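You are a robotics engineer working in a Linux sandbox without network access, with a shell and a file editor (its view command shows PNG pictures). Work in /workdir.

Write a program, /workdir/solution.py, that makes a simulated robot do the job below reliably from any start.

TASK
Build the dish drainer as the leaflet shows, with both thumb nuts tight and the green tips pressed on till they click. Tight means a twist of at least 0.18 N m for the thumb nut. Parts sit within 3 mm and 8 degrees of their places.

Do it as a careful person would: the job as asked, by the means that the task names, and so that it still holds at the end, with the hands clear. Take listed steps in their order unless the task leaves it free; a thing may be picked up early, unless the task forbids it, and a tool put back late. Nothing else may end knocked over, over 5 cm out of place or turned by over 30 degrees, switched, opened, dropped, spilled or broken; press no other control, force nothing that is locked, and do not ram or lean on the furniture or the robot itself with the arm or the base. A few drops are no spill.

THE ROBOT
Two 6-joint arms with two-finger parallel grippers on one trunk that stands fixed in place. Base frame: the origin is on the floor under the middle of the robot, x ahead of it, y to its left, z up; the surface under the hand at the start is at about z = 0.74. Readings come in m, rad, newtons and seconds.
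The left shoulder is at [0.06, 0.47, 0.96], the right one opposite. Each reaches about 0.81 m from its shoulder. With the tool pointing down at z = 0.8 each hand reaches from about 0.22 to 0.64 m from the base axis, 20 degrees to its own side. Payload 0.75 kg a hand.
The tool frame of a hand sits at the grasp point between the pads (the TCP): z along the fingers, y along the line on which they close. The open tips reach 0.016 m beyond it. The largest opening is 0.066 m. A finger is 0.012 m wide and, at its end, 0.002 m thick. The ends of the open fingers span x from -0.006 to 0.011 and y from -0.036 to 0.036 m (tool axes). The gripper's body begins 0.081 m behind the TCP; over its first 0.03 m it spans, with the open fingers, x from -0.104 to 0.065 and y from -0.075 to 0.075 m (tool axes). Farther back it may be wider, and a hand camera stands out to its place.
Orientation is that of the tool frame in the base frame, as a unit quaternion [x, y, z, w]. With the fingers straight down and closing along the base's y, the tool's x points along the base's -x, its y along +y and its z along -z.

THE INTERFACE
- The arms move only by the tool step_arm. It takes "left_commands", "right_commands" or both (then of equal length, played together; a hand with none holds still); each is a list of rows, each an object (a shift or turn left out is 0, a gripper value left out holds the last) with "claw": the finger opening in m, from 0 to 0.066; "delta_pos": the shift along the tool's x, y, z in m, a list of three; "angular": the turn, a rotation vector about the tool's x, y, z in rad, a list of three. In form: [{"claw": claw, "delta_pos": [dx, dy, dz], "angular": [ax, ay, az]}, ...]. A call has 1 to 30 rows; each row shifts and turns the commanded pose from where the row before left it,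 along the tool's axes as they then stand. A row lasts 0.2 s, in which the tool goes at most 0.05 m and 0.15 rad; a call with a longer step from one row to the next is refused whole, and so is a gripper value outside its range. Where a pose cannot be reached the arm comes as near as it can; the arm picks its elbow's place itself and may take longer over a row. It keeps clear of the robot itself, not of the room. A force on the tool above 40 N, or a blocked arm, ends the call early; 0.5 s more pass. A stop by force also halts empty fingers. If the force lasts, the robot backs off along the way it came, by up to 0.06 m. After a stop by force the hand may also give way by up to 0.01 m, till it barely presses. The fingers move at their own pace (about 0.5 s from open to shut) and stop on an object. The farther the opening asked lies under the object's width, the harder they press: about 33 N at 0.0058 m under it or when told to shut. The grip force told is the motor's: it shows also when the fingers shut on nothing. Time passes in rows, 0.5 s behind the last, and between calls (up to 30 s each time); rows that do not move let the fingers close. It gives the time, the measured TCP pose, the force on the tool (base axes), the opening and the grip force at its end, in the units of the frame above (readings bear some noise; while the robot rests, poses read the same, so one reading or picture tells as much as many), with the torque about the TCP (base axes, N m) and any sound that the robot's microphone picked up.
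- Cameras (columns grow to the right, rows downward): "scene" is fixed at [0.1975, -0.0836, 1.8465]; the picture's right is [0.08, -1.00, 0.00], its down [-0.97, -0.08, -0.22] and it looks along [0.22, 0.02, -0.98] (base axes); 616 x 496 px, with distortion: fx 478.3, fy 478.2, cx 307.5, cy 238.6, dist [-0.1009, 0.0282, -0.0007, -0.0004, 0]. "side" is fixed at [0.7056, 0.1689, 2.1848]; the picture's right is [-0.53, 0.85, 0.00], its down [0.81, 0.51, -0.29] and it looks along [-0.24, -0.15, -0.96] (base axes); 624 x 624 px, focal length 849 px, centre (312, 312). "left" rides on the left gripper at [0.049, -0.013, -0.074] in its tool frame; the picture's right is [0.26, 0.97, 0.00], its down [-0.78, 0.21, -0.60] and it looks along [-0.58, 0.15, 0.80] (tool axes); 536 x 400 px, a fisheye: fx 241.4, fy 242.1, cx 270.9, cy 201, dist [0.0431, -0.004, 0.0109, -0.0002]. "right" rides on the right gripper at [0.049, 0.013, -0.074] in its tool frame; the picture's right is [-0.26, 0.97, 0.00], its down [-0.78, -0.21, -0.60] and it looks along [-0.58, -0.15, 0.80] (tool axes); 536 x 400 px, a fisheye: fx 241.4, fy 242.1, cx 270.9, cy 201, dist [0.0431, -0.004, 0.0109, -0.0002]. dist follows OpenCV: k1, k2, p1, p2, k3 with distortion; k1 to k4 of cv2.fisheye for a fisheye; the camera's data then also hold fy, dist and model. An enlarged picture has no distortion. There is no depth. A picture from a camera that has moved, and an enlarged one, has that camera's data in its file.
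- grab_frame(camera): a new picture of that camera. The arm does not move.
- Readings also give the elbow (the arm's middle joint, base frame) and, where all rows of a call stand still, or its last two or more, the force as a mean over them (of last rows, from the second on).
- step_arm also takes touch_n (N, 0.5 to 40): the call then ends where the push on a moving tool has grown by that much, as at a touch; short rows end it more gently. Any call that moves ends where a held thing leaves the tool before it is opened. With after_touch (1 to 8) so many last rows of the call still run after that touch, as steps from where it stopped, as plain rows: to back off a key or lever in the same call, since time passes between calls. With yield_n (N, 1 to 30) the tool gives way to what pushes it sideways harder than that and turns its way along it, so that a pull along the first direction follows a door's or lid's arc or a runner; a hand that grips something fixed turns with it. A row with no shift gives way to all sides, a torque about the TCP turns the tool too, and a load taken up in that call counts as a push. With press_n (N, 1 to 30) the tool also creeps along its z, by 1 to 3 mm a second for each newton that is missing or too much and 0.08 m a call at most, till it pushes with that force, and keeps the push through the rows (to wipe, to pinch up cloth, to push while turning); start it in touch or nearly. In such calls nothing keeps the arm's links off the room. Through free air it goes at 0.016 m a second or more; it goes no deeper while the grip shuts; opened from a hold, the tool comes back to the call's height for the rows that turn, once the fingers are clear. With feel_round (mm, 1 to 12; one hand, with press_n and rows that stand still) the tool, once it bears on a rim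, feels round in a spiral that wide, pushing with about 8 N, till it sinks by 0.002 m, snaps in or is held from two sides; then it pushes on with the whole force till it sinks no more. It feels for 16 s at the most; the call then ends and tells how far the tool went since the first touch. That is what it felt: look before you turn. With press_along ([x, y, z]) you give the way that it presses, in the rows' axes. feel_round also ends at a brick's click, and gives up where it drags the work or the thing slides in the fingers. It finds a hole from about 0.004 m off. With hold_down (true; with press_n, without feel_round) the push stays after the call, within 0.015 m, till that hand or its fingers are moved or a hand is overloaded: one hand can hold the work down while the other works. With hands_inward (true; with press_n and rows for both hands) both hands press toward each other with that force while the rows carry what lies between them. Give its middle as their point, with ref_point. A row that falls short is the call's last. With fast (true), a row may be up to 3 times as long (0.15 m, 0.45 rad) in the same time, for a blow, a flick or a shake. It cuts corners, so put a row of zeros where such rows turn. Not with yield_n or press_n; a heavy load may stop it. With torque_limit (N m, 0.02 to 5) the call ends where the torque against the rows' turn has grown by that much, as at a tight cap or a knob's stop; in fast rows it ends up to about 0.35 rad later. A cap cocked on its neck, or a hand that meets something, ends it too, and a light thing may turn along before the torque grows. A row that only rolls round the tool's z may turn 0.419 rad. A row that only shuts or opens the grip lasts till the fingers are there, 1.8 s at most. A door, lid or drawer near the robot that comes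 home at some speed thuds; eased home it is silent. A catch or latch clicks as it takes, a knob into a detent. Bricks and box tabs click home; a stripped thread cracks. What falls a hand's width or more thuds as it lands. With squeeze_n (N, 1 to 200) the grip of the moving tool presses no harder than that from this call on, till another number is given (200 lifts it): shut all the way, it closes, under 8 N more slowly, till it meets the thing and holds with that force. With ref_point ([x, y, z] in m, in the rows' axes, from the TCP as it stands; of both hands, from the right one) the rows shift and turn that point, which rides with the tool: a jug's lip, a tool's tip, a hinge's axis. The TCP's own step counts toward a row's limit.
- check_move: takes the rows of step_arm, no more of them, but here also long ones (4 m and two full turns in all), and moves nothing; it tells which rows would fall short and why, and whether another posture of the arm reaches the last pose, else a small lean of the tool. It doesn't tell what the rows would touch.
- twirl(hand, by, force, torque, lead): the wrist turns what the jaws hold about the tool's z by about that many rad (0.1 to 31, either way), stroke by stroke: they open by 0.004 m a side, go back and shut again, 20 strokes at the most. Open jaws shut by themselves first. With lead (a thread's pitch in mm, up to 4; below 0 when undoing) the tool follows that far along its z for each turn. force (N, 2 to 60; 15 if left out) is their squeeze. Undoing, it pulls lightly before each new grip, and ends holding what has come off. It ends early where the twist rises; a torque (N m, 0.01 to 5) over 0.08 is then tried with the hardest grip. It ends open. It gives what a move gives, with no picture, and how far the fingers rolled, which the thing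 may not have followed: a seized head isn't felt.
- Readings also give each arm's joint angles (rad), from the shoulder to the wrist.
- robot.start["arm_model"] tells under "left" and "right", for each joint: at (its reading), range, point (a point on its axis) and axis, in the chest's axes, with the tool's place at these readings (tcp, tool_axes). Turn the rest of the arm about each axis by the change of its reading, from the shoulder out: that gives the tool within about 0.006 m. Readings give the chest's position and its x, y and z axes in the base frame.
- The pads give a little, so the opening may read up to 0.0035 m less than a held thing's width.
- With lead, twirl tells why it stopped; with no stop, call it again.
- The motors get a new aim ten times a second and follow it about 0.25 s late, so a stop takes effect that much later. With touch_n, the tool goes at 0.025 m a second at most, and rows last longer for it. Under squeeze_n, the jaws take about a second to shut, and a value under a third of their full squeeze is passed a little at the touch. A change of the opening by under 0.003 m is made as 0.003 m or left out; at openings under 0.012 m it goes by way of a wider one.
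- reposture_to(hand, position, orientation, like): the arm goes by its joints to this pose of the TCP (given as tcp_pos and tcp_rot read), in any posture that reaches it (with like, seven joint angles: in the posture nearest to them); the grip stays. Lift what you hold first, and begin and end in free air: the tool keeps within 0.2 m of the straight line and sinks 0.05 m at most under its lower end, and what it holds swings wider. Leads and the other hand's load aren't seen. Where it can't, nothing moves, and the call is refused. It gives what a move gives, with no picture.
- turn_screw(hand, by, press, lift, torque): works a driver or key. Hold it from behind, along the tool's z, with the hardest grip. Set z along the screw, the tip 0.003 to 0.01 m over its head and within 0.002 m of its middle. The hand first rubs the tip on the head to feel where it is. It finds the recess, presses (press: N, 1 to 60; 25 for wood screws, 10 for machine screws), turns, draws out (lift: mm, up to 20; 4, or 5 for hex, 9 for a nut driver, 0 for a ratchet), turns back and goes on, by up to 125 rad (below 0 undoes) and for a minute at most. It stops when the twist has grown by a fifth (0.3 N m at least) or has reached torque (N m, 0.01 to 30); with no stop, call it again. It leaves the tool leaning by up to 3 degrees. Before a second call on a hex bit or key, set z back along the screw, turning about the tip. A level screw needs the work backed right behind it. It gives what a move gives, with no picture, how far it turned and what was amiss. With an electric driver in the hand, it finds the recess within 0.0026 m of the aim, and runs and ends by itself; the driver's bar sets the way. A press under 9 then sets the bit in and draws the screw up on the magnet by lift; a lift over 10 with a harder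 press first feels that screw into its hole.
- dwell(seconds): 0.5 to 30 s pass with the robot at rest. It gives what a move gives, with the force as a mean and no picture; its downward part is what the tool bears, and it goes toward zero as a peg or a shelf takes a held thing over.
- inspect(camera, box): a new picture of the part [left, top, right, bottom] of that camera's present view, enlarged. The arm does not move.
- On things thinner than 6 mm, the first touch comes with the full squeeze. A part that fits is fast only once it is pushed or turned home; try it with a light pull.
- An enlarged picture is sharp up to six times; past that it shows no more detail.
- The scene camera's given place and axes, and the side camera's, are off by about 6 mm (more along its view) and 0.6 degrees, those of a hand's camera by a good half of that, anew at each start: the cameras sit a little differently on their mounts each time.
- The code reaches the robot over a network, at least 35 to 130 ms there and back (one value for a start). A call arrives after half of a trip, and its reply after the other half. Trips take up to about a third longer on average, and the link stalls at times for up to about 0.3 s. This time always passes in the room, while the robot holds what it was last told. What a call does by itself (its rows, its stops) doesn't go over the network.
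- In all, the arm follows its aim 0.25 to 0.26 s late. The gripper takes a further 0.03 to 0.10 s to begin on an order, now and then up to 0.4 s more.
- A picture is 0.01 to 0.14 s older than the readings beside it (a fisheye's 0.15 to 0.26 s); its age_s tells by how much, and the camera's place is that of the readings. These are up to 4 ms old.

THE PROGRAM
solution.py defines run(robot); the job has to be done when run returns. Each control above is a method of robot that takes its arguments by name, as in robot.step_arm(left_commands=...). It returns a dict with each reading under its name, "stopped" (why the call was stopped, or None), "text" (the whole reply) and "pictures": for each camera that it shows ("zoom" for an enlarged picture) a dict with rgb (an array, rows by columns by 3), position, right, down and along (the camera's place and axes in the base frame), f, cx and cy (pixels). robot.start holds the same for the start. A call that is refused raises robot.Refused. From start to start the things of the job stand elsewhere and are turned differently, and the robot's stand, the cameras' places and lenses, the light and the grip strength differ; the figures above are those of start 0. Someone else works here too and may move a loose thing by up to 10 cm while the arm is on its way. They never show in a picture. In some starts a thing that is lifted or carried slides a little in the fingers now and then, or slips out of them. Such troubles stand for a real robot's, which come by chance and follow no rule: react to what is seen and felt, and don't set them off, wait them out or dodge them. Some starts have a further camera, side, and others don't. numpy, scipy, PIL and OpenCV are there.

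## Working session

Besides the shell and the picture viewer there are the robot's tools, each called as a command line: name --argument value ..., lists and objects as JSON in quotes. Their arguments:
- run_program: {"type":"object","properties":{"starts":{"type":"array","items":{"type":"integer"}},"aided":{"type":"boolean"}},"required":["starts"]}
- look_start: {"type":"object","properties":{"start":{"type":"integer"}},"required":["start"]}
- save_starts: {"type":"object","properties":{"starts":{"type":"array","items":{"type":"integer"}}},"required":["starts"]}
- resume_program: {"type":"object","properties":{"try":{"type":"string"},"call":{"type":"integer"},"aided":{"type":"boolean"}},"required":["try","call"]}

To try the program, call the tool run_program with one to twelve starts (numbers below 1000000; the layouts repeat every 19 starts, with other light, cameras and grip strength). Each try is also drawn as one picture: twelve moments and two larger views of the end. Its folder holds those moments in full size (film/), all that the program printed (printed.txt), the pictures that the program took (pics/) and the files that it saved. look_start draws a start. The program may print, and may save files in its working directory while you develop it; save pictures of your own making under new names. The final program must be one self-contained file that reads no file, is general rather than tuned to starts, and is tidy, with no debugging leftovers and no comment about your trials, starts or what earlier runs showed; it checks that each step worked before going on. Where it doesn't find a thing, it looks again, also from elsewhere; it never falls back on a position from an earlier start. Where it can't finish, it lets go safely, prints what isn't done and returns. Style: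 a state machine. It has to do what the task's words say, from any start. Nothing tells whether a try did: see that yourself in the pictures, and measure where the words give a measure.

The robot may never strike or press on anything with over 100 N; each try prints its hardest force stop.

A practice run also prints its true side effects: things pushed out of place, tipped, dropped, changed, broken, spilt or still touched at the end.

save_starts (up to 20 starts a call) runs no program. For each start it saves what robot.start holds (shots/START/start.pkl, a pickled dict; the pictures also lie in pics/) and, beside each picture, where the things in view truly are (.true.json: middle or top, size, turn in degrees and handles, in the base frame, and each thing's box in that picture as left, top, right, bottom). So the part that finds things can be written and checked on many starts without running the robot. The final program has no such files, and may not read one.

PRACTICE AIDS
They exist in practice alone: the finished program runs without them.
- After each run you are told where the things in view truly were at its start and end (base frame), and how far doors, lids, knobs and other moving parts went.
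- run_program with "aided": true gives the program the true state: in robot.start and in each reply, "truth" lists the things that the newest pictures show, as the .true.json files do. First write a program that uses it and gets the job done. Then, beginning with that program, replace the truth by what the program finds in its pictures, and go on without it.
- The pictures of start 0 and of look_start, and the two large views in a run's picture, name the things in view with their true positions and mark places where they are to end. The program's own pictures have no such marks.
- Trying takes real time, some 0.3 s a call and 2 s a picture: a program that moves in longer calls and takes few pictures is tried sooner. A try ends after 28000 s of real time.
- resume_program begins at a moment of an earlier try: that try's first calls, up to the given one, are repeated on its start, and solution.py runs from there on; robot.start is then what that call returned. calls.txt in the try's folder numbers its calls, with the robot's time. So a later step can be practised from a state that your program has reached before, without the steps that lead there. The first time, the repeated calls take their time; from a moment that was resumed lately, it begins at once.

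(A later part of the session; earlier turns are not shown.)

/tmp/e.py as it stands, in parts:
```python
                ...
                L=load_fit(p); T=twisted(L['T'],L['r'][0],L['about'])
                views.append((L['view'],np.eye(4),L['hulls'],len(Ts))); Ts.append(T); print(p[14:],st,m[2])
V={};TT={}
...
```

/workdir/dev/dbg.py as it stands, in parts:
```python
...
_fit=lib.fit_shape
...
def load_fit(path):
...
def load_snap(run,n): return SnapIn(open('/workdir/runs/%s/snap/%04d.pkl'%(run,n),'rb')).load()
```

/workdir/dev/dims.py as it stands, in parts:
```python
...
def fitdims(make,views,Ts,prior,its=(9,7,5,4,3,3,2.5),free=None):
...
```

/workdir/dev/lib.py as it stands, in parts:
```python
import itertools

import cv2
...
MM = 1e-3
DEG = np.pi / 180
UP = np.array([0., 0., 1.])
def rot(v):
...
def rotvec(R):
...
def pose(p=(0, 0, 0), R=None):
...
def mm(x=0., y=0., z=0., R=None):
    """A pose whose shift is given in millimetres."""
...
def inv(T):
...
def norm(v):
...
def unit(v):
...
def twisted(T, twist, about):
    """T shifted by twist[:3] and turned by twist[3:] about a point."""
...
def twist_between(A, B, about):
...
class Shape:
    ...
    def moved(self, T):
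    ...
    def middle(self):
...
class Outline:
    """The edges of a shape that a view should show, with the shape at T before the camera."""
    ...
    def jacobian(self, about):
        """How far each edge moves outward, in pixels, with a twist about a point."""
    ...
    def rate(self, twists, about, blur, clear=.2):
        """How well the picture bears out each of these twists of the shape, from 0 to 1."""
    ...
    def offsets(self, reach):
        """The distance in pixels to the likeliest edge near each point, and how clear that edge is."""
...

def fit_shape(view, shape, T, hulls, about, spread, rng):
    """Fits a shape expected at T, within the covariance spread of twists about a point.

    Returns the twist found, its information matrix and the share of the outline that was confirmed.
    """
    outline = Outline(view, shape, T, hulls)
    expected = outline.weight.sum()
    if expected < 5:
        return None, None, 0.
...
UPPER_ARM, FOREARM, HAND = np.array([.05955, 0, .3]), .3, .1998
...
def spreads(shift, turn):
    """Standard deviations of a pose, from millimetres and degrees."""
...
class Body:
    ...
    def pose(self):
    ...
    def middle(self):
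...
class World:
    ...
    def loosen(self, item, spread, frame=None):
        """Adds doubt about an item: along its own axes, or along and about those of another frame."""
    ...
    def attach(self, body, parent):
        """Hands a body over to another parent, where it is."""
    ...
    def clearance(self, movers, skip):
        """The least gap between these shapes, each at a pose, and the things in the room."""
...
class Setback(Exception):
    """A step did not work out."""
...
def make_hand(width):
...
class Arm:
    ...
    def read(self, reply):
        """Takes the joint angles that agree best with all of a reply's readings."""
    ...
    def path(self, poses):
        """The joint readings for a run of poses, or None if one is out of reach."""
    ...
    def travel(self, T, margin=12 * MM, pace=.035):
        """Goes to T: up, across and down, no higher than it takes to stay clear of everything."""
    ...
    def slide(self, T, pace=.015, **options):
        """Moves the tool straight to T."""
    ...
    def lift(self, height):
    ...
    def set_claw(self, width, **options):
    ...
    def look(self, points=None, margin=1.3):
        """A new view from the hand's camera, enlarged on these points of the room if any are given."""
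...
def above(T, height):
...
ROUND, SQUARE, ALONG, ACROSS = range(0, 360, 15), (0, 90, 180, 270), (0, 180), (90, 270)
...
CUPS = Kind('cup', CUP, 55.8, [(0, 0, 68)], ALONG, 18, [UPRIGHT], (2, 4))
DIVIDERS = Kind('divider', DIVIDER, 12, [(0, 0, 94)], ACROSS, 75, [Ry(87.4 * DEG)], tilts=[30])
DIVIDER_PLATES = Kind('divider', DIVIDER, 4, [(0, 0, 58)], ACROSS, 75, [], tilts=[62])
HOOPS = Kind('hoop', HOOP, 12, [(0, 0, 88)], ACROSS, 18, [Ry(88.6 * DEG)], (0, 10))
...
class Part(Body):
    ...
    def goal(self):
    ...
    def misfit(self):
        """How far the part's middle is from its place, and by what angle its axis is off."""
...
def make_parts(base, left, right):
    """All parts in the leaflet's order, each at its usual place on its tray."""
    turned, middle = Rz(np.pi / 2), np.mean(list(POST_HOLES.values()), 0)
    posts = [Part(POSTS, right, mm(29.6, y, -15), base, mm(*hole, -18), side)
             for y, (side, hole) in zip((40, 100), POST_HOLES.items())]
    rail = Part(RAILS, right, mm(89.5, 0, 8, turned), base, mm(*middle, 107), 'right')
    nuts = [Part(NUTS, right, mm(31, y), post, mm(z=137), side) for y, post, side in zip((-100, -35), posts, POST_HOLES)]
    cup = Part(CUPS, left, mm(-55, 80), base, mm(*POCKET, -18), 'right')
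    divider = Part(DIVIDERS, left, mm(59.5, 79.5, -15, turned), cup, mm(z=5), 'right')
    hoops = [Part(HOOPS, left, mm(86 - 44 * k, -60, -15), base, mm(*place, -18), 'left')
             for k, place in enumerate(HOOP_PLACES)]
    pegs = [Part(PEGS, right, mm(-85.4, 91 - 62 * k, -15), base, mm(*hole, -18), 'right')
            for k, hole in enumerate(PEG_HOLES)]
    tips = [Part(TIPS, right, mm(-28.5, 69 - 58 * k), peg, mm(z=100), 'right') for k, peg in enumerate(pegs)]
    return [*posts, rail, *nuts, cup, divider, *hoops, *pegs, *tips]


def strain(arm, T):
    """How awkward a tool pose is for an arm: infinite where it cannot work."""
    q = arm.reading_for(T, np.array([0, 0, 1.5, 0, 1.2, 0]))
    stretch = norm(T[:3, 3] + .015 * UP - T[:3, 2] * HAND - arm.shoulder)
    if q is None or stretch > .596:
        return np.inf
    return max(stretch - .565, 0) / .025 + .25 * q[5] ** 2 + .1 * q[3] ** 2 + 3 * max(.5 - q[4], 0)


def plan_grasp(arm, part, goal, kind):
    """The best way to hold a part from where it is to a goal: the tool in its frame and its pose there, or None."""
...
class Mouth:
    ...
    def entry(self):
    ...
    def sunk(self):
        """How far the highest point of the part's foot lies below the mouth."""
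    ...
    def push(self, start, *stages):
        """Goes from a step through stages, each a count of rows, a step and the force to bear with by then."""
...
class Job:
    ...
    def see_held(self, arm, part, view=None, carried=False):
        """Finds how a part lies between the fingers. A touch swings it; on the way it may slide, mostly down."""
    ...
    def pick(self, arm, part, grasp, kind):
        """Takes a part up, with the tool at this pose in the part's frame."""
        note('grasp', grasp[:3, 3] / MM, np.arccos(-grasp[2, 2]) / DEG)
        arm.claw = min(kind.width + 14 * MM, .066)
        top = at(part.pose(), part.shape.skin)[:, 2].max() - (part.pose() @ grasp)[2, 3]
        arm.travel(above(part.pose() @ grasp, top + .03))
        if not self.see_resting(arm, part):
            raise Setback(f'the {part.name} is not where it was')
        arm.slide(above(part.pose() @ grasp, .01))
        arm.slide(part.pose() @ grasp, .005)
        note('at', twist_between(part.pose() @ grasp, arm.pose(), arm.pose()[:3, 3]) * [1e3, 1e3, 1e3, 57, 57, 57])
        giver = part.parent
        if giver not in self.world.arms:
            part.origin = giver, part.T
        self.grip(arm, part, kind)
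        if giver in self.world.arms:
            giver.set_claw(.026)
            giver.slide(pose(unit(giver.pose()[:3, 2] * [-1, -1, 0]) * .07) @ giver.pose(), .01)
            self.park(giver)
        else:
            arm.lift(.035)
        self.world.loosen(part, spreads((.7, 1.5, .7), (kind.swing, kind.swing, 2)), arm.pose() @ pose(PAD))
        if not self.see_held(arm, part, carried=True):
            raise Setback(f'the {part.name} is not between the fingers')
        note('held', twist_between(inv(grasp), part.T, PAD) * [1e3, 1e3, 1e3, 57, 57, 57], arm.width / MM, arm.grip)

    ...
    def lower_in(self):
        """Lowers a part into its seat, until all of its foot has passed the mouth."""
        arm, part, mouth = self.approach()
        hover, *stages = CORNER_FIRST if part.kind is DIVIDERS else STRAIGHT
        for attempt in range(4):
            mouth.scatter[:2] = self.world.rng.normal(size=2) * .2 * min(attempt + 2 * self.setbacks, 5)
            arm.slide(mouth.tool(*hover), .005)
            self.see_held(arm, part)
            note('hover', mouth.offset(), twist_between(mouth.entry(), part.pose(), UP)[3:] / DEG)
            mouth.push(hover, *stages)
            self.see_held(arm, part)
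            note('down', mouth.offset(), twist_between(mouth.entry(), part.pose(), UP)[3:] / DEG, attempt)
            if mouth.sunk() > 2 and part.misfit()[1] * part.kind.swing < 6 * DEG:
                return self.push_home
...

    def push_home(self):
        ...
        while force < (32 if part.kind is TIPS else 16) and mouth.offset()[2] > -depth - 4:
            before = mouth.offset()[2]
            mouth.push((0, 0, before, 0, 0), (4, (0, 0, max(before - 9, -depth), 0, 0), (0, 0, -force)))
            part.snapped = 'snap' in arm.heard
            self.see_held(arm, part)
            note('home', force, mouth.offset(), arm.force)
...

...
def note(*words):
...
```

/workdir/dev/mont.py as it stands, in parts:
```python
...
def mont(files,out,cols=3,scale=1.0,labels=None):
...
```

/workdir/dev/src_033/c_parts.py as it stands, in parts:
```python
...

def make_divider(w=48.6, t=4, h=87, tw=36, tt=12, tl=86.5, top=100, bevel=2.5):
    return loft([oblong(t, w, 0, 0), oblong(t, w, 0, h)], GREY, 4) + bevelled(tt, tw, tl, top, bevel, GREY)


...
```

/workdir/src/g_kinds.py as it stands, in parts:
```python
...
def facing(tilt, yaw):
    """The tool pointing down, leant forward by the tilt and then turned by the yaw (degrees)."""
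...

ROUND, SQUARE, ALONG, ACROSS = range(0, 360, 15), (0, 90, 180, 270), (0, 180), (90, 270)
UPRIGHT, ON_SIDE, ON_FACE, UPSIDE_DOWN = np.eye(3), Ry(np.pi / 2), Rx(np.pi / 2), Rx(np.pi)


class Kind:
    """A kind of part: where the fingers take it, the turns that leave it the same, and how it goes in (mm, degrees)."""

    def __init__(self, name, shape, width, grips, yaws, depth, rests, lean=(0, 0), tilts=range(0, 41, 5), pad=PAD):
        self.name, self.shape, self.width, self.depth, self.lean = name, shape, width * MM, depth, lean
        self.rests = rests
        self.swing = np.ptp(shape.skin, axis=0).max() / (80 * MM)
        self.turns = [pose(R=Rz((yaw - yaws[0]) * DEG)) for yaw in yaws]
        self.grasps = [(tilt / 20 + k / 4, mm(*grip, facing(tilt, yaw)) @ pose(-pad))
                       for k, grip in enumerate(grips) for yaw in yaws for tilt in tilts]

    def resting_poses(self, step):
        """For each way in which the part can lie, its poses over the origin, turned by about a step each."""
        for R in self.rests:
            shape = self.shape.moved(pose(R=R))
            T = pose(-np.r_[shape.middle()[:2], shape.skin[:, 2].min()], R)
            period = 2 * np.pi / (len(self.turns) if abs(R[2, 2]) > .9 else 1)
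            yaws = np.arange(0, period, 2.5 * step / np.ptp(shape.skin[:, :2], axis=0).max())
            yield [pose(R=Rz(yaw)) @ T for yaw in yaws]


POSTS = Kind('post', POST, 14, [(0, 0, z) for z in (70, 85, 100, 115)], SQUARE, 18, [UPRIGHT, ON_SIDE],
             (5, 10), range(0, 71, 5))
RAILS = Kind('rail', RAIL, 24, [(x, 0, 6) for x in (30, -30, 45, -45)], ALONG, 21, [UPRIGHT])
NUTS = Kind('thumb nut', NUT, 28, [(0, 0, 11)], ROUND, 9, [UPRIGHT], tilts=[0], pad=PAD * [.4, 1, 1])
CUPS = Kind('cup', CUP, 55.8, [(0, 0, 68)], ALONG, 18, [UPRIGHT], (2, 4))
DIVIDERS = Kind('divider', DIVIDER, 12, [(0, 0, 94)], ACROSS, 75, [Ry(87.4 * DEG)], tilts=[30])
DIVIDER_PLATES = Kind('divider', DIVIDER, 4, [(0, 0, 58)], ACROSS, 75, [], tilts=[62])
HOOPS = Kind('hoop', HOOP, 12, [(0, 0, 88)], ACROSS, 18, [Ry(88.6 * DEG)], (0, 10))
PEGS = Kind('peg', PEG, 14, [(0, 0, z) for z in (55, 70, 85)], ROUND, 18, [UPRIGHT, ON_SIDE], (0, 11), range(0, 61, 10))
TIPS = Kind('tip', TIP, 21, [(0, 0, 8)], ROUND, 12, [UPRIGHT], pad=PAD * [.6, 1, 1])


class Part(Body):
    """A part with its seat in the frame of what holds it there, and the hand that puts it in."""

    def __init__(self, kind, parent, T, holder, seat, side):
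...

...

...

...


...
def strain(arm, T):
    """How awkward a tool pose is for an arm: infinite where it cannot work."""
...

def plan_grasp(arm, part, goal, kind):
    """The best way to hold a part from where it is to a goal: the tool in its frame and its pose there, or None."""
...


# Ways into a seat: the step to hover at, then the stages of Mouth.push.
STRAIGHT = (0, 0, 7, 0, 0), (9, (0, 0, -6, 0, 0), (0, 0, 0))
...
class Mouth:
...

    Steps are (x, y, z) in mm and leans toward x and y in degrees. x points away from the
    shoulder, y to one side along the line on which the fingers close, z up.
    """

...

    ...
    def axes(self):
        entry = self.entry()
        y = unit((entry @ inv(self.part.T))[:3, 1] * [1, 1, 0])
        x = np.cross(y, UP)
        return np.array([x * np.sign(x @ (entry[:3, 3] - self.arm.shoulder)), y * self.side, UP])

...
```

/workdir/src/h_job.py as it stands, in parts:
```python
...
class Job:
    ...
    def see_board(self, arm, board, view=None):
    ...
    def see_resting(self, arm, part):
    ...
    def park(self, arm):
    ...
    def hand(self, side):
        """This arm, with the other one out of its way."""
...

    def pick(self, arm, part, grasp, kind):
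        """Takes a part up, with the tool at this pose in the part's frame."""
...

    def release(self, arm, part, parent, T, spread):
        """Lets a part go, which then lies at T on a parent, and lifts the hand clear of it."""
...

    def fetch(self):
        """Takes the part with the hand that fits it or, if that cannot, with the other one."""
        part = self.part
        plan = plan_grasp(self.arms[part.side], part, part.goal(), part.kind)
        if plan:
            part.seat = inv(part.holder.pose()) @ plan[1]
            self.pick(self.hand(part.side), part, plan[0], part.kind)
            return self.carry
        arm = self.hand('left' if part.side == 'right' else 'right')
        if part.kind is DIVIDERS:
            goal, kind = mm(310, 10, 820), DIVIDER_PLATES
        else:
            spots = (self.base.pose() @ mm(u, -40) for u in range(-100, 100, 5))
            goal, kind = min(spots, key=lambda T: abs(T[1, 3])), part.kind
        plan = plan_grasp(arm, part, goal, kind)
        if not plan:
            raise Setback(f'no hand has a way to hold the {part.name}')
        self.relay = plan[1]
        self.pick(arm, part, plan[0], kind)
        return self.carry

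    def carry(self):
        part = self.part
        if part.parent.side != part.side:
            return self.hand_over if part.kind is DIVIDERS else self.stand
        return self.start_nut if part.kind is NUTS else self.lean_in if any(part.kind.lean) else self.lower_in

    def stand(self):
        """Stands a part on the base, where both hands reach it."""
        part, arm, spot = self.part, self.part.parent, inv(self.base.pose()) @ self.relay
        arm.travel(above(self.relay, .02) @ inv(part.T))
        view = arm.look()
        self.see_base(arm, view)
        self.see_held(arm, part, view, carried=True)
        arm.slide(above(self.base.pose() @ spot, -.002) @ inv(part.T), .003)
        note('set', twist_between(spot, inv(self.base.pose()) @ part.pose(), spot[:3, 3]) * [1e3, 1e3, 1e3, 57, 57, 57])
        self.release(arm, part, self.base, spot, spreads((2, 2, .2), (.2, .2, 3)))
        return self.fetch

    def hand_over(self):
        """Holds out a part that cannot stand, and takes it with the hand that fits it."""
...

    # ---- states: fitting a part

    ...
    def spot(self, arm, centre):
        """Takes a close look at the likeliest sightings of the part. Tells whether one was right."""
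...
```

View /workdir/pics/m.png

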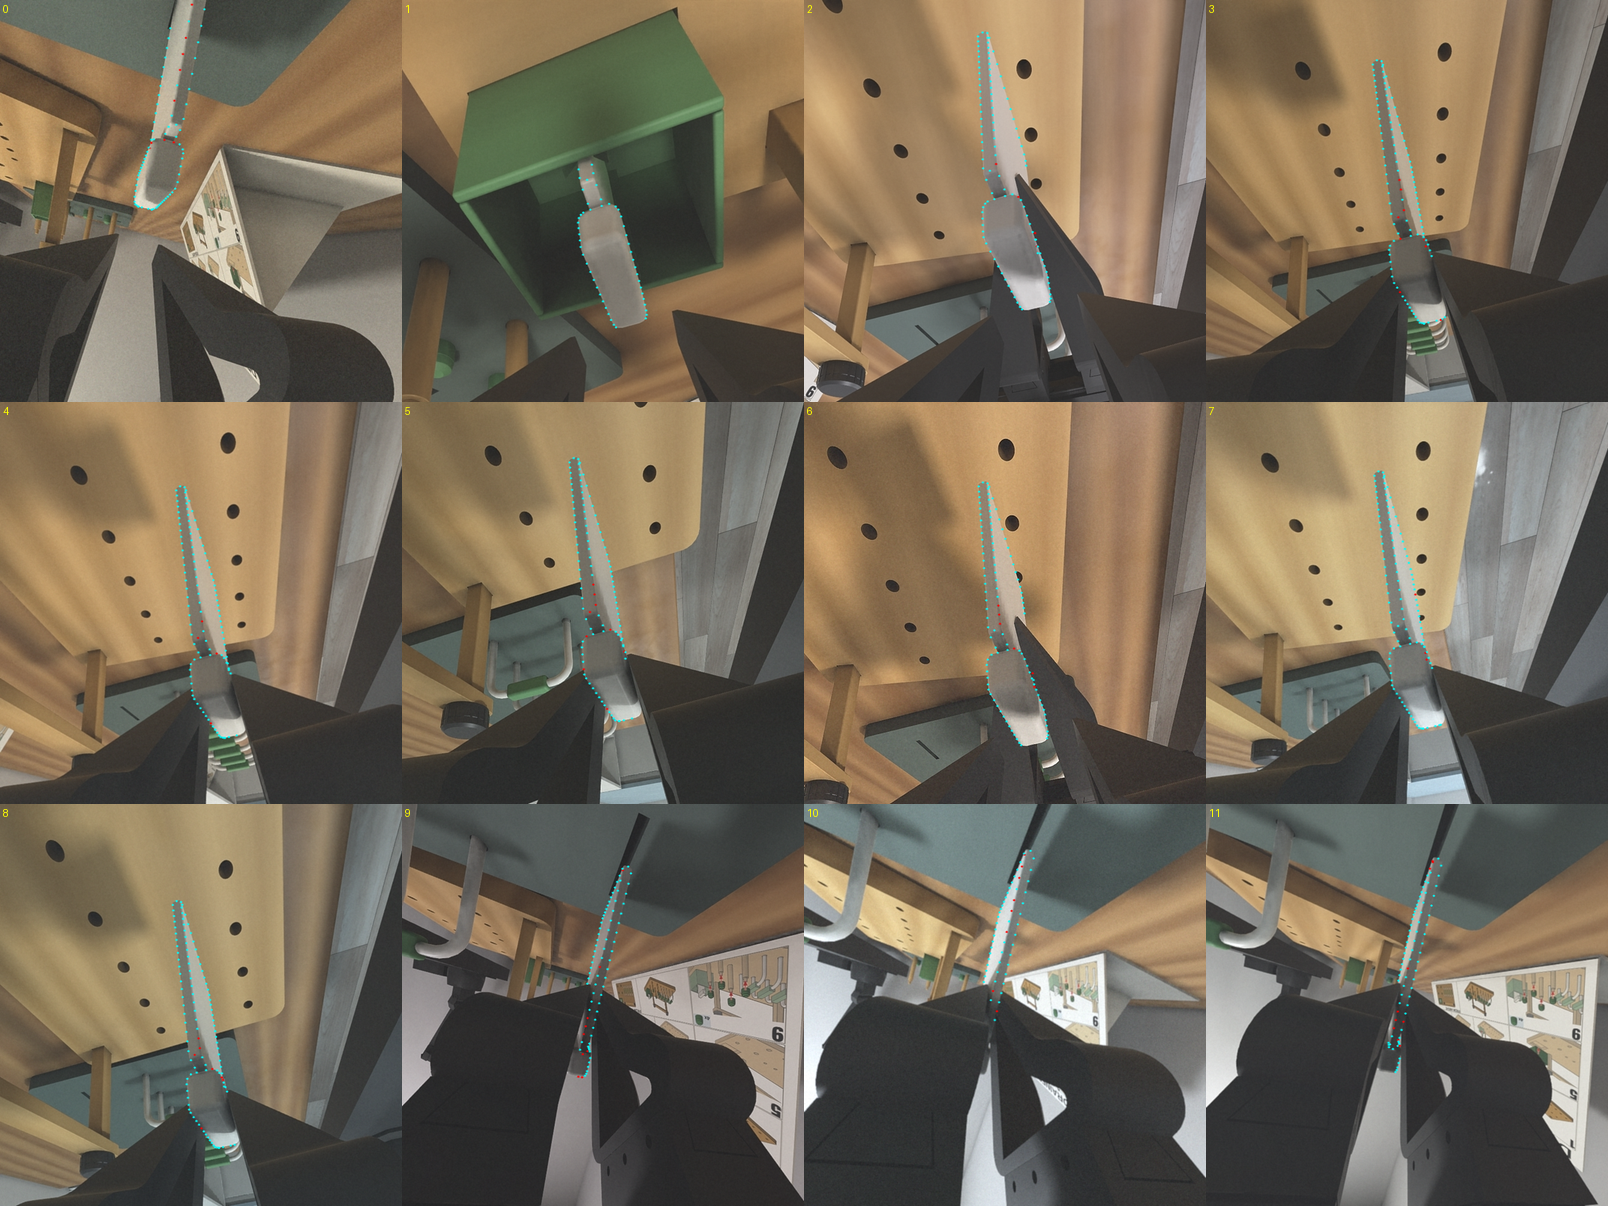

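```bash
cd /workdir; sed -i 's/^im,T2=.*/im,T2=fitdims(make_divider,views,Ts,[2,2,2,2,2,2],free=("t","h","tw","tt","tl","bevel"))/; s/; print(p\[14:\],st,m\[2\])//' /tmp/e.py; sed -i 's/def make_divider(w=48.6, t=4, h=87, tw=36, tt=12, tl=86.5, top=100, bevel=2.5)/def make_divider(w=48.6, t=3.8, h=84, tw=36, tt=12, tl=84, top=100, bevel=2.7)/' src/c_parts.py; dev/build.sh; python3 /tmp/e.py; cat > /tmp/f.py <<'E'
import sys; sys.path.insert(0,'/workdir/dev')
from dims import *
import glob,re,os
name,mk,states=sys.argv[1],globals()[sys.argv[2]],sys.argv[3].split(',')
free=sys.argv[4].split(',') if len(sys.argv)>4 else None
views=[];Ts=[]
for f in sorted(glob.glob('/workdir/runs/03[34]_start*/out.txt')):
    st=None
    for l in open(f):
        m=re.match(r'\d+ == call \d+ (\w+)',l)
        if m: st=m[1]
        m=re.match(r'\d+ +see (\d+) \w %s OK sh ([\d.]+)'%name,l)
        if m and st in states and float(m[2])>.55:
            p=f[:-7]+'ov/%s.pkl'%m[1]
            if os.path.exists(p) and len(Ts)<40:
                L=load_fit(p); T=twisted(L['T'],L['r'][0],L['about'])
                views.append((L['view'],np.eye(4),L['hulls'],len(Ts))); Ts.append(T)
print(len(Ts))
im,T2=fitdims(mk,views,Ts,[1,1,1,1,1,1],free=free,its=(5,4,3,2.5))
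mont(im[:12],'/workdir/pics/m.png',4,.75)
E
python3 /tmp/f.py hoop make_hoop fetch,check,lean_in r,bar,bend,sw,sl,sh,bevel; python3 /tmp/f.py rail make_rail fetch,check,lower_in w,h,r,hole; python3 /tmp/f.py peg make_peg fetch,check,lower_in r,shoulder,rs; python3 /tmp/f.py post make_post fetch,check,start_nut w,bevel,shoulder,rs;  python3 /tmp/f.py "thumb nut" make_nut fetch,check,regrip_nut r,rt,hs
```

```text
built 1685 lines, import 0.4s
make_divider t=3.75(0.04) h=83.47(0.26) tw=36.06(0.30) tt=12.03(0.09) tl=84.02(0.24) bevel=2.68(0.16) inl 0.96
40
make_hoop r=3.98(0.01) bar=88.40(0.17) bend=17.28(0.18) sw=11.94(0.03) sl=43.97(0.07) sh=16.17(0.19) bevel=2.90(0.06) inl 0.98
23
make_rail w=24.06(0.06) h=11.86(0.25) r=5.52(0.14) hole=4.24(0.02) inl 0.96
40
make_peg r=6.99(0.01) shoulder=100.61(0.06) rs=4.01(0.01) inl 0.93
40
make_post w=13.96(0.05) bevel=1.18(0.10) shoulder=126.88(0.10) rs=2.98(0.01) inl 0.95
40
make_nut r=14.03(0.03) rt=12.20(2.00) hs=16.06(0.06) inl 0.79
```

```bash
cd /workdir; cat > dev/ed.py <<'E'
def sub(f,a,b):
    f='/workdir/src/'+{'A':'f_arm','K':'g_kinds','J':'h_job','V':'d_view','W':'e_world','P':'c_parts','S':'b_shapes','G':'a_geom'}[f]+'.py'
    s=open(f).read(); assert s.count(a)==1,(f,a,s.count(a)); open(f,'w').write(s.replace(a,b))
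E
python3 - <<'E'
import sys; sys.path.insert(0,'/workdir/dev')
from ed import sub
s=open('/workdir/src/d_view.py').read()
old=s[s.index('def fit_shape'):]
new='''def refine_fit(view, shape, T, hulls, about, firmness, twist):
    """Draws a shape's edges onto those near them in the picture. Returns as fit_shape does, but with a weight."""
    noise = .25 * np.sqrt(max(1., view.focal[0] / 400))
    for reach in (6, 4, 3, 2.5, 2.5):
        outline = Outline(view, shape, twisted(T, twist, about), hulls)
        if outline.weight.sum() < 5:
            return twist, None, 0., 1.
        offset, clarity = outline.offsets(reach)
        J = outline.jacobian(about + twist[:3])
        trust = outline.weight * clarity / (noise ** 2 * max(1., outline.weight.sum() / 25))
        change = np.zeros(6)
        for k in range(5):
            tolerance = max(.5 * reach * .8 ** k, 3 * noise)
            w = trust / (1 + ((offset - J @ change) / tolerance) ** 2) ** 2
            info = J.T @ (J * w[:, None])
            change = np.linalg.solve(info + firmness, J.T @ (w * offset) - firmness @ twist)
        twist = np.r_[twist[:3] + change[:3], rotvec(rot(change[3:]) @ rot(twist[3:]))]
    confirmed = (np.abs(offset - J @ change) < 4 * noise) * np.minimum(2 * clarity, 1)
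    return twist, info, confirmed @ outline.weight, outline.weight.sum()


def fit_shape(view, shape, T, hulls, about, spread, rng):
    """Fits a shape expected at T, within the covariance spread of twists about a point.

    Returns the twist found, its information matrix and the share of the outline that was confirmed.
    """
    outline = Outline(view, shape, T, hulls)
    expected = outline.weight.sum()
    if expected < 5:
        return None, None, 0.
    spread = spread + 1e-12 * np.eye(6)
    root, firmness = np.linalg.cholesky(spread), np.linalg.inv(spread)
    doubt = np.percentile(norm(outline.jacobian(about) @ root), 75)
    guesses, width = np.zeros((1, 6)), 1.2
    while doubt * width > 1.5:
        count = int(np.clip(60 * doubt * width, 600, 8000))
        guesses = np.vstack([guesses, guesses[np.arange(count) % len(guesses)] + width * rng.normal(size=(count, 6))])
        blur = float(np.clip(np.round(doubt * width / 8), 1, 5))
        score = outline.rate(guesses @ root.T, about, blur) - .003 * norm(guesses) ** 2
        guesses, width = guesses[np.argsort(-score)[:20]], width * .35
    fits = []
    for start in np.unique([np.zeros(6), root @ guesses[0]], axis=0):
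        twist, info, confirmed, shown = refine_fit(view, shape, T, hulls, about, firmness, start)
        fits.append((twist, info, confirmed / max(shown, .9 * expected)))
    return max(fits, key=lambda fit: fit[2] - .001 * fit[0] @ firmness @ fit[0])


'''
open('/workdir/src/d_view.py','w').write(s.replace(old,new))
sub('V','''"""Draws a shape's edges onto those near them in the picture. Returns as fit_shape does, but with a weight."""''','''"""Draws a shape's edges onto those near them in the picture, beginning at a twist.

    Returns the twist, its information matrix, and the weights of the confirmed and of all visible edges.
    """''')
sub('K',"DIVIDER, 12, [(0, 0, 94)], ACROSS, 75,","DIVIDER, 12, [(0, 0, 93)], ACROSS, 74,")
sub('K',"DIVIDER, 4, [(0, 0, 58)], ACROSS, 75,","DIVIDER, 4, [(0, 0, 52)], ACROSS, 74,")
sub('K',"cup, mm(z=5), 'right')","cup, mm(z=6), 'right')")
sub('K',"max(stretch - .565, 0) / .025 +","(max(stretch - .56, 0) / .022) ** 2 +")
sub('J','''        arm.slide(above(part.pose() @ grasp, .01))
        arm.slide(part.pose() @ grasp, .005)
        note('at', twist_between(part.pose() @ grasp, arm.pose(), arm.pose()[:3, 3]) * [1e3, 1e3, 1e3, 57, 57, 57])
''','''        arm.slide(above(part.pose() @ grasp, top + .021), .005)
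        arm.slide(part.pose() @ grasp, .006)
        note('at', twist_between(part.pose() @ grasp, arm.pose(), arm.pose()[:3, 3]) * [1e3, 1e3, 1e3, 57, 57, 57])
        if (arm.pose() - part.pose() @ grasp)[2, 3] > 5 * MM:
            raise Setback(f'the fingers did not get round the {part.name}')
''')
sub('J','''            before = mouth.offset()[2]
            mouth.push((0, 0, before, 0, 0), (4, (0, 0, max(before - 9, -depth), 0, 0), (0, 0, -force)))
''','''            before = mouth.offset()[2]
            step = max(9, before + depth - 12)
            mouth.push((0, 0, before, 0, 0), (int(step / 2.2), (0, 0, max(before - step, -depth), 0, 0), (0, 0, -force)))
''')
sub('J','''            self.see_held(arm, part)
            note('down', mouth.offset(), twist_between(mouth.entry(), part.pose(), UP)[3:] / DEG, attempt)
            if mouth.sunk() > 2 and part.misfit()[1] * part.kind.swing < 6 * DEG:
''','''            seen = self.see_held(arm, part, carried=True)
            note('down', mouth.offset(), twist_between(mouth.entry(), part.pose(), UP)[3:] / DEG, attempt)
            if seen and mouth.sunk() > 2 and part.misfit()[1] < 7 * DEG:
''')
E
cp dev/lib.py dev/lib_old.py; dev/build.sh; cat > /tmp/g.py <<'E'
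import sys; sys.path.insert(0,'/workdir/dev')
from dbg import *
import dbg,glob,time,collections
S=collections.defaultdict(list); rng=np.random.default_rng(1); t=time.time()
fs=sorted(glob.glob('/workdir/runs/034_start*/ov/*.pkl'))
for f in fs:
    L=load_fit(f)
    if L['name']=='divider': continue
    r=dbg._fit(L['view'],L['shape'],L['T'],L['hulls'],L['about'],L['S'],rng)
    S[L['name']].append((r[2]-L['r'][2],L['r'][2],f[18:-4]))
print(len(fs),time.time()-t)
for k,v in S.items():
    v.sort(); print(k,len(v),'worst',['%.2f %.2f %s'%x for x in v[:2]],'best',['%.2f %.2f %s'%x for x in v[-3:]])
E
python3 /tmp/g.py
```

```text
built 1699 lines, import 0.5s
334 22.08912420272827
tray 6 worst ['-0.00 0.65 start23/ov/002', '-0.00 0.66 start35/ov/002'] best ['-0.00 0.81 start23/ov/053', '0.00 0.62 start34/ov/001', '0.00 0.58 start28/ov/001']
base 80 worst ['-0.00 0.97 start38/ov/041', '-0.00 0.74 start33/ov/101'] best ['0.01 0.79 start27/ov/095', '0.01 0.90 start25/ov/053', '0.02 0.59 start23/ov/096']
post 64 worst ['-0.07 0.91 start33/ov/029', '-0.03 0.50 start25/ov/035'] best ['0.06 0.84 start32/ov/041', '0.09 0.68 start28/ov/026', '0.13 0.85 start28/ov/017']
rail 21 worst ['-0.00 0.91 start34/ov/041', '-0.00 0.90 start23/ov/047'] best ['0.02 0.92 start28/ov/047', '0.15 0.77 start32/ov/047', '0.25 0.66 start29/ov/045']
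thumb nut 93 worst ['-0.20 0.79 start35/ov/053', '-0.17 0.82 start24/ov/077'] best ['0.16 0.63 start39/ov/059', '0.18 0.57 start38/ov/053', '0.18 0.69 start23/ov/060']
cup 22 worst ['-0.04 0.39 start28/ov/091', '-0.04 0.52 start28/ov/093'] best ['0.01 0.95 start35/ov/095', '0.01 0.78 start25/ov/107', '0.01 0.98 start29/ov/095']
```

```bash
cd /workdir; cat > /tmp/h.py <<'E'
import sys; sys.path.insert(0,'/workdir/dev')
from dbg import *
import glob,collections
S=collections.defaultdict(list)
for f in sorted(glob.glob('/workdir/runs/03[34]_start*/out.txt')):
    run=f.split('/')[-2]; seen=set()
    for a in [l.split() for l in open(f) if '== call' in l]:
        if a[4]=='fetch' and a[5] in('divider','rail','post','thumb','cup'):
            j,_=load_snap(run,int(a[3])); p=j.part
            if p.kind is DIVIDERS: arm,goal,kind=j.arms['left'],mm(310,10,820),DIVIDER_PLATES
            else: arm,goal,kind=j.arms[p.side],p.goal(),p.kind
            plan=plan_grasp(arm,p,goal,kind)
            if not plan: S[p.name+p.side[0]+' none'].append(0); continue
            g,e=plan; T=e@g; hand=make_hand(min(kind.width+10*MM,.066)); skip=[*arm.world.arms,p,p.holder]
            S[p.name+p.side[0]].append((np.arccos(-g[2,2])/DEG,norm(T[:3,3]-T[:3,2]*HAND-arm.shoulder)/MM,arm.world.clearance([(hand,p.pose()@g)],skip)/MM))
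for k,v in S.items():
    v=np.array(v); print(k,len(v),v.min(0),np.median(v,0),v.max(0))
E
python3 /tmp/h.py
```

```text
postl none 24 0 0.0 0
postl 24 [  0.   522.15  50.  ] [  0.   546.49  50.  ] [  5.   559.22  50.  ]
postr 24 [  0.   521.14  34.1 ] [  0.   565.31  34.1 ] [ 10.   569.23  34.1 ]
railr 24 [  5.   563.04   8.31] [ 20.   567.75   8.31] [ 20.   574.53   9.28]
thumb nutl none 26 0 0.0 0
thumb nutl 25 [  0.   536.19   6.69] [  0.   560.95   6.71] [  0.   581.33  10.23]
thumb nutr 24 [  0.   535.58   6.7 ] [  0.  579.5   6.7] [  0.   584.95   6.7 ]
cupr none 23 0 0.0 0
cupr 23 [  5.   441.55  16.37] [  5.   475.54  35.54] [  5.   485.17  37.97]
dividerr 24 [ 62.   371.92  15.15] [ 62.   371.92  16.3 ] [ 62.   371.92  16.53]
```

```bash
cd /workdir; rm -rf dev/src_034; cp -r src dev/src_034; python3 - <<'E'
import sys; sys.path.insert(0,'/workdir/dev')
from ed import sub
s=open('/workdir/src/g_kinds.py').read()
old=s[s.index('ROUND, SQUARE'):s.index('class Part(Body)')]
new='''ROUND, SQUARE, ALONG, ACROSS = range(0, 360, 15), (0, 90, 180, 270), (0, 180), (90, 270)
UPRIGHT, ON_SIDE, ON_FACE, UPSIDE_DOWN = np.eye(3), Ry(np.pi / 2), Rz(np.pi / 2) @ Rx(np.pi / 2), Rx(np.pi)
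FINGERTIP = np.array([2.5, 0, 14.5]) * MM

Grasp = collections.namedtuple('Grasp', 'cost tool width')


def grasps(width, grips, yaws, tilts, pad=PAD):
    """Ways to hold a part (mm, degrees), each with the tool's pose in the part's frame."""
    return [Grasp(tilt / 20 + k / 4, mm(*grip, facing(tilt, yaw)) @ pose(-pad), width * MM)
            for k, grip in enumerate(grips) for yaw in yaws for tilt in tilts]


class Kind:
    """A kind of part: the turns that leave it the same, how it can rest, how it is held and how it goes in."""

    def __init__(self, name, shape, yaws, rests, fitting, moving, depth, lean=(0, 0)):
        self.name, self.shape, self.rests, self.depth, self.lean = name, shape, rests, depth, lean
        self.fitting, self.moving = fitting, fitting + moving
        self.swing = np.ptp(shape.skin, axis=0).max() / (80 * MM)
        self.turns = [pose(R=Rz(yaw * DEG)) for yaw in yaws]

    def resting(self, R):
        """The pose in which a part that is turned by R rests on the origin."""
        shape = self.shape.moved(pose(R=R))
        return pose(-np.r_[shape.middle()[:2], shape.skin[:, 2].min()], R)

    def resting_poses(self, step):
        """For each way in which a part can rest, its poses on the origin, turned by about a step each."""
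        for R in self.rests:
            T = self.resting(R)
            period = 2 * np.pi / (len(self.turns) if abs(R[2, 2]) > .9 else 1)
            yaws = np.arange(0, period, 2.5 * step / np.ptp(at(T, self.shape.skin)[:, :2], axis=0).max())
            yield [pose(R=Rz(yaw)) @ T for yaw in yaws]


MILD, STEEP = range(0, 41, 5), (45, 55, 65, 75, 90, 120, 135, 150)
POSTS = Kind('post', POST, SQUARE, [UPRIGHT, ON_SIDE],
             grasps(14, [(0, 0, z) for z in (70, 85, 100, 115)], SQUARE, MILD),
             grasps(14, [(0, 0, z) for z in (100, 85, 115, 70)], SQUARE, STEEP, FINGERTIP), 18, (5, 10))
RAILS = Kind('rail', RAIL, ALONG, [UPRIGHT], grasps(24, [(x, 0, 6) for x in (30, -30, 45, -45)], ALONG, MILD), [], 21)
NUTS = Kind('thumb nut', NUT, ROUND, [UPRIGHT, ON_SIDE, UPSIDE_DOWN],
            grasps(28, [(0, 0, 11)], ROUND, [0], PAD * [.4, 1, 1]), grasps(28, [(0, 0, 9)], ROUND, STEEP), 9)
CUPS = Kind('cup', CUP, ALONG, [UPRIGHT, ON_SIDE, ON_FACE], grasps(55.8, [(0, 0, 68)], ALONG, MILD),
            grasps(55.8, [(0, 0, 68)], ALONG, STEEP) + grasps(3, [(36.5, 0, 72)], ACROSS, [45]), 18, (2, 4))
DIVIDERS = Kind('divider', DIVIDER, ALONG, [Ry(87.3 * DEG)],
                grasps(12, [(0, 0, 93)], ACROSS, [30]) + grasps(36, [(0, 0, 92)], ALONG, (45, 55), FINGERTIP),
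                grasps(36, [(0, 0, 92)], ALONG, (75, 90), FINGERTIP), 74)
HOOPS = Kind('hoop', HOOP, ALONG, [Ry(88.6 * DEG)],
             grasps(12, [(0, 0, 88)], ACROSS, MILD) + grasps(8, [(0, 45, 60), (0, -45, 60)], ALONG, (45, 55), FINGERTIP),
             grasps(8, [(0, 45, 60), (0, -45, 60)], ALONG, (75, 90), FINGERTIP), 18, (0, 10))
PEGS = Kind('peg', PEG, ROUND, [UPRIGHT, ON_SIDE], grasps(14, [(0, 0, z) for z in (55, 70, 85)], ROUND, MILD[::2]),
            grasps(14, [(0, 0, z) for z in (80, 65)], ROUND, STEEP, FINGERTIP), 18, (0, 11))
TIPS = Kind('tip', TIP, ROUND, [UPRIGHT, ON_SIDE], grasps(21, [(0, 0, 8)], ROUND, MILD, PAD * [.6, 1, 1]),
            grasps(21, [(0, 0, 9)], ROUND, STEEP), 12)
BY_THE_PLATE = grasps(4, [(0, 0, 52)], ACROSS, [62])


'''
open('/workdir/src/g_kinds.py','w').write(s.replace(old,new))
s=open('/workdir/src/g_kinds.py').read()
old=s[s.index('def plan_grasp'):s.index('# Ways into a seat')]
new='''def plan_grasp(arm, part, goal, choices):
    """The best of these grasps to take a part from where it is to a goal, with its pose there. None if none does."""
    hands = {width: make_hand(min(width + 10 * MM, .066)) for width in {grasp.width for grasp in choices}}

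    def effort(grasp, T):
        floor = at(T, part.shape.skin)[:, 2].min() - MM
        return strain(arm, T @ grasp.tool) if at(T @ grasp.tool, hands[grasp.width].skin)[:, 2].min() > floor else np.inf

    start, options, best = part.pose(), [], (np.inf, None)
    for grasp in choices:
        cost = grasp.cost + effort(grasp, start)
        if cost < np.inf:
            options += [(cost + effort(grasp, goal @ turn), grasp, goal @ turn) for turn in part.kind.turns]
    for cost, grasp, end in sorted(options, key=lambda option: option[0])[:150]:
        if cost >= best[0]:
            break
        skip = [*arm.world.arms, part, part.parent, part.holder]
        room = min(arm.world.clearance([(hands[grasp.width], T @ grasp.tool)], skip) for T in (start, end))
        cost += max(8 - room / MM, 0) / 2
        if room > 0 and cost < best[0]:
            best = cost, (grasp, end)
    return best[1]


'''
open('/workdir/src/g_kinds.py','w').write(s.replace(old,new))
sub('K','''        entry = self.entry()
        y = unit((entry @ inv(self.part.T))[:3, 1] * [1, 1, 0])
''','''        entry, kind = self.entry(), self.part.kind
        tool = kind.fitting[0].tool if len(kind.turns) == 2 else inv(self.part.T)
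        y = unit((entry @ tool)[:3, 1] * [1, 1, 0])
''')
sub('K','shoulder, y to one side along the line on which the fingers close, z up.','shoulder, y to one side along the line on which the fingers usually close, z up.')
sub('G','import itertools\n','import collections\nimport itertools\n')
s=open('/workdir/src/h_job.py').read()
old=s[s.index('    def pick(self'):s.index('    def release(self')]
new='''    def pick(self, arm, part, grasp):
        """Takes a part up from where it rests, or from the other hand."""
        note('grasp', arm.side, grasp.tool[:3, 3] / MM, np.arccos(-grasp.tool[2, 2]) / DEG, grasp.width / MM)
        arm.claw = min(grasp.width + 14 * MM, .066)
        top = at(part.pose(), part.shape.skin)[:, 2].max() - (part.pose() @ grasp.tool)[2, 3]
        arm.travel(above(part.pose() @ grasp.tool, top + .03))
        if not self.see_resting(arm, part):
            raise Setback(f'the {part.name} is not where it was')
        T, giver = part.pose() @ grasp.tool, part.parent
        arm.slide(above(T, top + .021), .005)
        arm.slide(T, .006)
        note('at', twist_between(T, arm.pose(), arm.pose()[:3, 3]) * [1e3, 1e3, 1e3, 57, 57, 57])
        if arm.pose()[2, 3] > T[2, 3] + 5 * MM:
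            raise Setback(f'the fingers did not get round the {part.name}')
        if giver not in self.world.arms:
            part.origin = giver, part.T
        self.grip(arm, part, grasp.width)
        if giver in self.world.arms:
            giver.set_claw(.026)
            giver.slide(pose(unit(giver.pose()[:3, 2] * [-1, -1, 0]) * .07) @ giver.pose(), .01)
            self.park(giver)
        else:
            arm.lift(.035)
        swing = part.kind.swing
        self.world.loosen(part, spreads((.7, 1.5, .7), (swing, swing, 2)), arm.pose() @ pose(PAD))
        if not self.see_held(arm, part, carried=True):
            raise Setback(f'the {part.name} is not between the fingers')
        note('held', twist_between(inv(grasp.tool), part.T, PAD) * [1e3, 1e3, 1e3, 57, 57, 57], arm.width / MM, arm.grip)

    def pick_to_fit(self):
        """Takes the part with the hand that fits it, if a grasp serves for that."""
        part, self.relay = self.part, None
        plan = plan_grasp(self.arms[part.side], part, part.goal(), part.kind.fitting)
        if plan:
            part.seat = inv(part.holder.pose()) @ plan[1]
            self.pick(self.arms[part.side] if part.parent in self.world.arms else self.hand(part.side), part, plan[0])
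        return plan is not None

    def grip(self, arm, part, width):
        arm.set_claw(0)
        if abs(arm.width - width + 1.5 * MM) > 2.5 * MM:
            note('width', arm.width / MM)
            raise Setback(f'the fingers missed the {part.name}')
        self.world.attach(part, arm)
        arm.heard = ''

'''
s=s.replace(old,new)
old=s[s.index('    def fetch(self'):s.index('    # ---- states: fitting a part')]
new='''    def fetch(self):
        """Takes the part to fit it or, if that cannot be done from where it is, to bring it to where it can."""
        part = self.part
        if self.pick_to_fit():
            return self.carry
        self.detours += 1
        for support, goal, choices in self.relays() if self.detours < 9 else ():
            for side in sorted(self.arms, key=lambda side: side == part.side):
                plan = plan_grasp(self.arms[side], part, goal, choices)
                if plan:
                    self.relay = support, inv(support.pose()) @ plan[1]
                    note('relay', side, support.name, plan[1][:3, 3] / MM, plan[1][:3, 2])
                    self.pick(self.hand(side), part, plan[0])
                    return self.carry
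        raise Setback(f'no hand has a way to hold the {part.name}')

    def carry(self):
        part = self.part
        if self.relay:
            return self.hand_over if self.relay[0] is self.scene else self.set_down
        return self.start_nut if part.kind is NUTS else self.lean_in if any(part.kind.lean) else self.lower_in

    def set_down(self):
        """Sets a part down, to be taken anew."""
        part, arm, (support, spot) = self.part, self.part.parent, self.relay
        arm.travel(above(support.pose() @ spot, .02) @ inv(part.T))
        view = arm.look()
        if support is not self.table:
            self.see_board(arm, support, view)
        self.see_held(arm, part, view, carried=True)
        arm.slide(above(support.pose() @ spot, -.002) @ inv(part.T), .003)
        note('set', twist_between(spot, inv(support.pose()) @ part.pose(), spot[:3, 3]) * [1e3, 1e3, 1e3, 57, 57, 57])
        self.release(arm, part, support, spot, spreads((2, 2, .2), (.2, .2, 3)))
        return self.fetch

    def hand_over(self):
        """Holds out a part that cannot stand, and takes it with the hand that fits it."""
        part, giver, relay = self.part, self.part.parent, self.relay
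        giver.travel(self.scene.pose() @ relay[1] @ inv(part.T))
        self.see_held(giver, part, carried=True)
        if not self.pick_to_fit():
            raise Setback(f'the {part.side} hand has no way to take the {part.name}')
        return self.carry

'''
s=s.replace(old,new)
open('/workdir/src/h_job.py','w').write(s)
E
grep -n "shifts\|self.relay\|NUTS)" src/h_job.py
```

```text
26:        self.part = self.home = self.work = self.relay = None
27:        self.setbacks = self.shifts = self.strokes = 0
163:        part, self.relay = self.part, None
255:            self.part, self.setbacks, self.shifts, self.strokes = part, 0, 0, 0
260:        return self.shift_base if holes_free and self.shifts < 3 and norm(off) > 14 * MM else self.fetch
264:        arm, self.shifts = self.hand('right'), self.shifts + 1
317:        for support, goal, choices in self.relays() if self.detours < 9 else ():
321:                    self.relay = support, inv(support.pose()) @ plan[1]
329:        if self.relay:
330:            return self.hand_over if self.relay[0] is self.scene else self.set_down
335:        part, arm, (support, spot) = self.part, self.part.parent, self.relay
348:        part, giver, relay = self.part, self.part.parent, self.relay
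487:        self.grip(arm, nut, NUTS)
544:                if parent is part.holder and (part.snapped or part.kind is NUTS):
```

```bash
cd /workdir; ls; ls src dev; wc -l src/*.py; cat solution.py; cat dev/build.sh
```

```text
dev
pics
runs
shots
solution.py
src
start0
dev:
__pycache__
a1.pkl
a1.py
a2.py
a3.py
a4.py
build.sh
cam.py
d9.py
dbg.py
dims.py
ed.py
exp.py
fr.py
fr2.py
fr3.py
h1.py
k1.py
kin0.py
layouts.pkl
lib.py
lib_old.py
mont.py
o.sh
o1.py
o2.py
ov.py
s1.py
s2.py
s3.py
s4.py
s5.py
s6.py
s7.py
se.py
src_030
src_031
src_033
src_034
st.py
t1.py
t2.py
t3.py
t4.py
tip1.py
tip2.py
v0.py
var.py

src:
a_geom.py
b_shapes.py
c_parts.py
d_view.py
e_world.py
f_arm.py
g_kinds.py
h_job.py
   96 src/a_geom.py
  127 src/b_shapes.py
   64 src/c_parts.py
  171 src/d_view.py
  196 src/e_world.py
  255 src/f_arm.py
  208 src/g_kinds.py
  612 src/h_job.py
 1729 total
import sys; sys.path.insert(0,'/workdir/dev')
from dbg import *
def run(robot):
    d=Dev(robot); d.guard(lambda: d.go(lambda job,name: job.part is not None and job.part.kind is HOOPS))
#!/bin/bash
cd /workdir; cat src/*.py > dev/lib.py; python3 -c "import sys,time; sys.path.insert(0,'dev'); t=time.time(); import lib; print('built',len(open('dev/lib.py').read().splitlines()),'lines, import %.1fs'%(time.time()-t))"
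```

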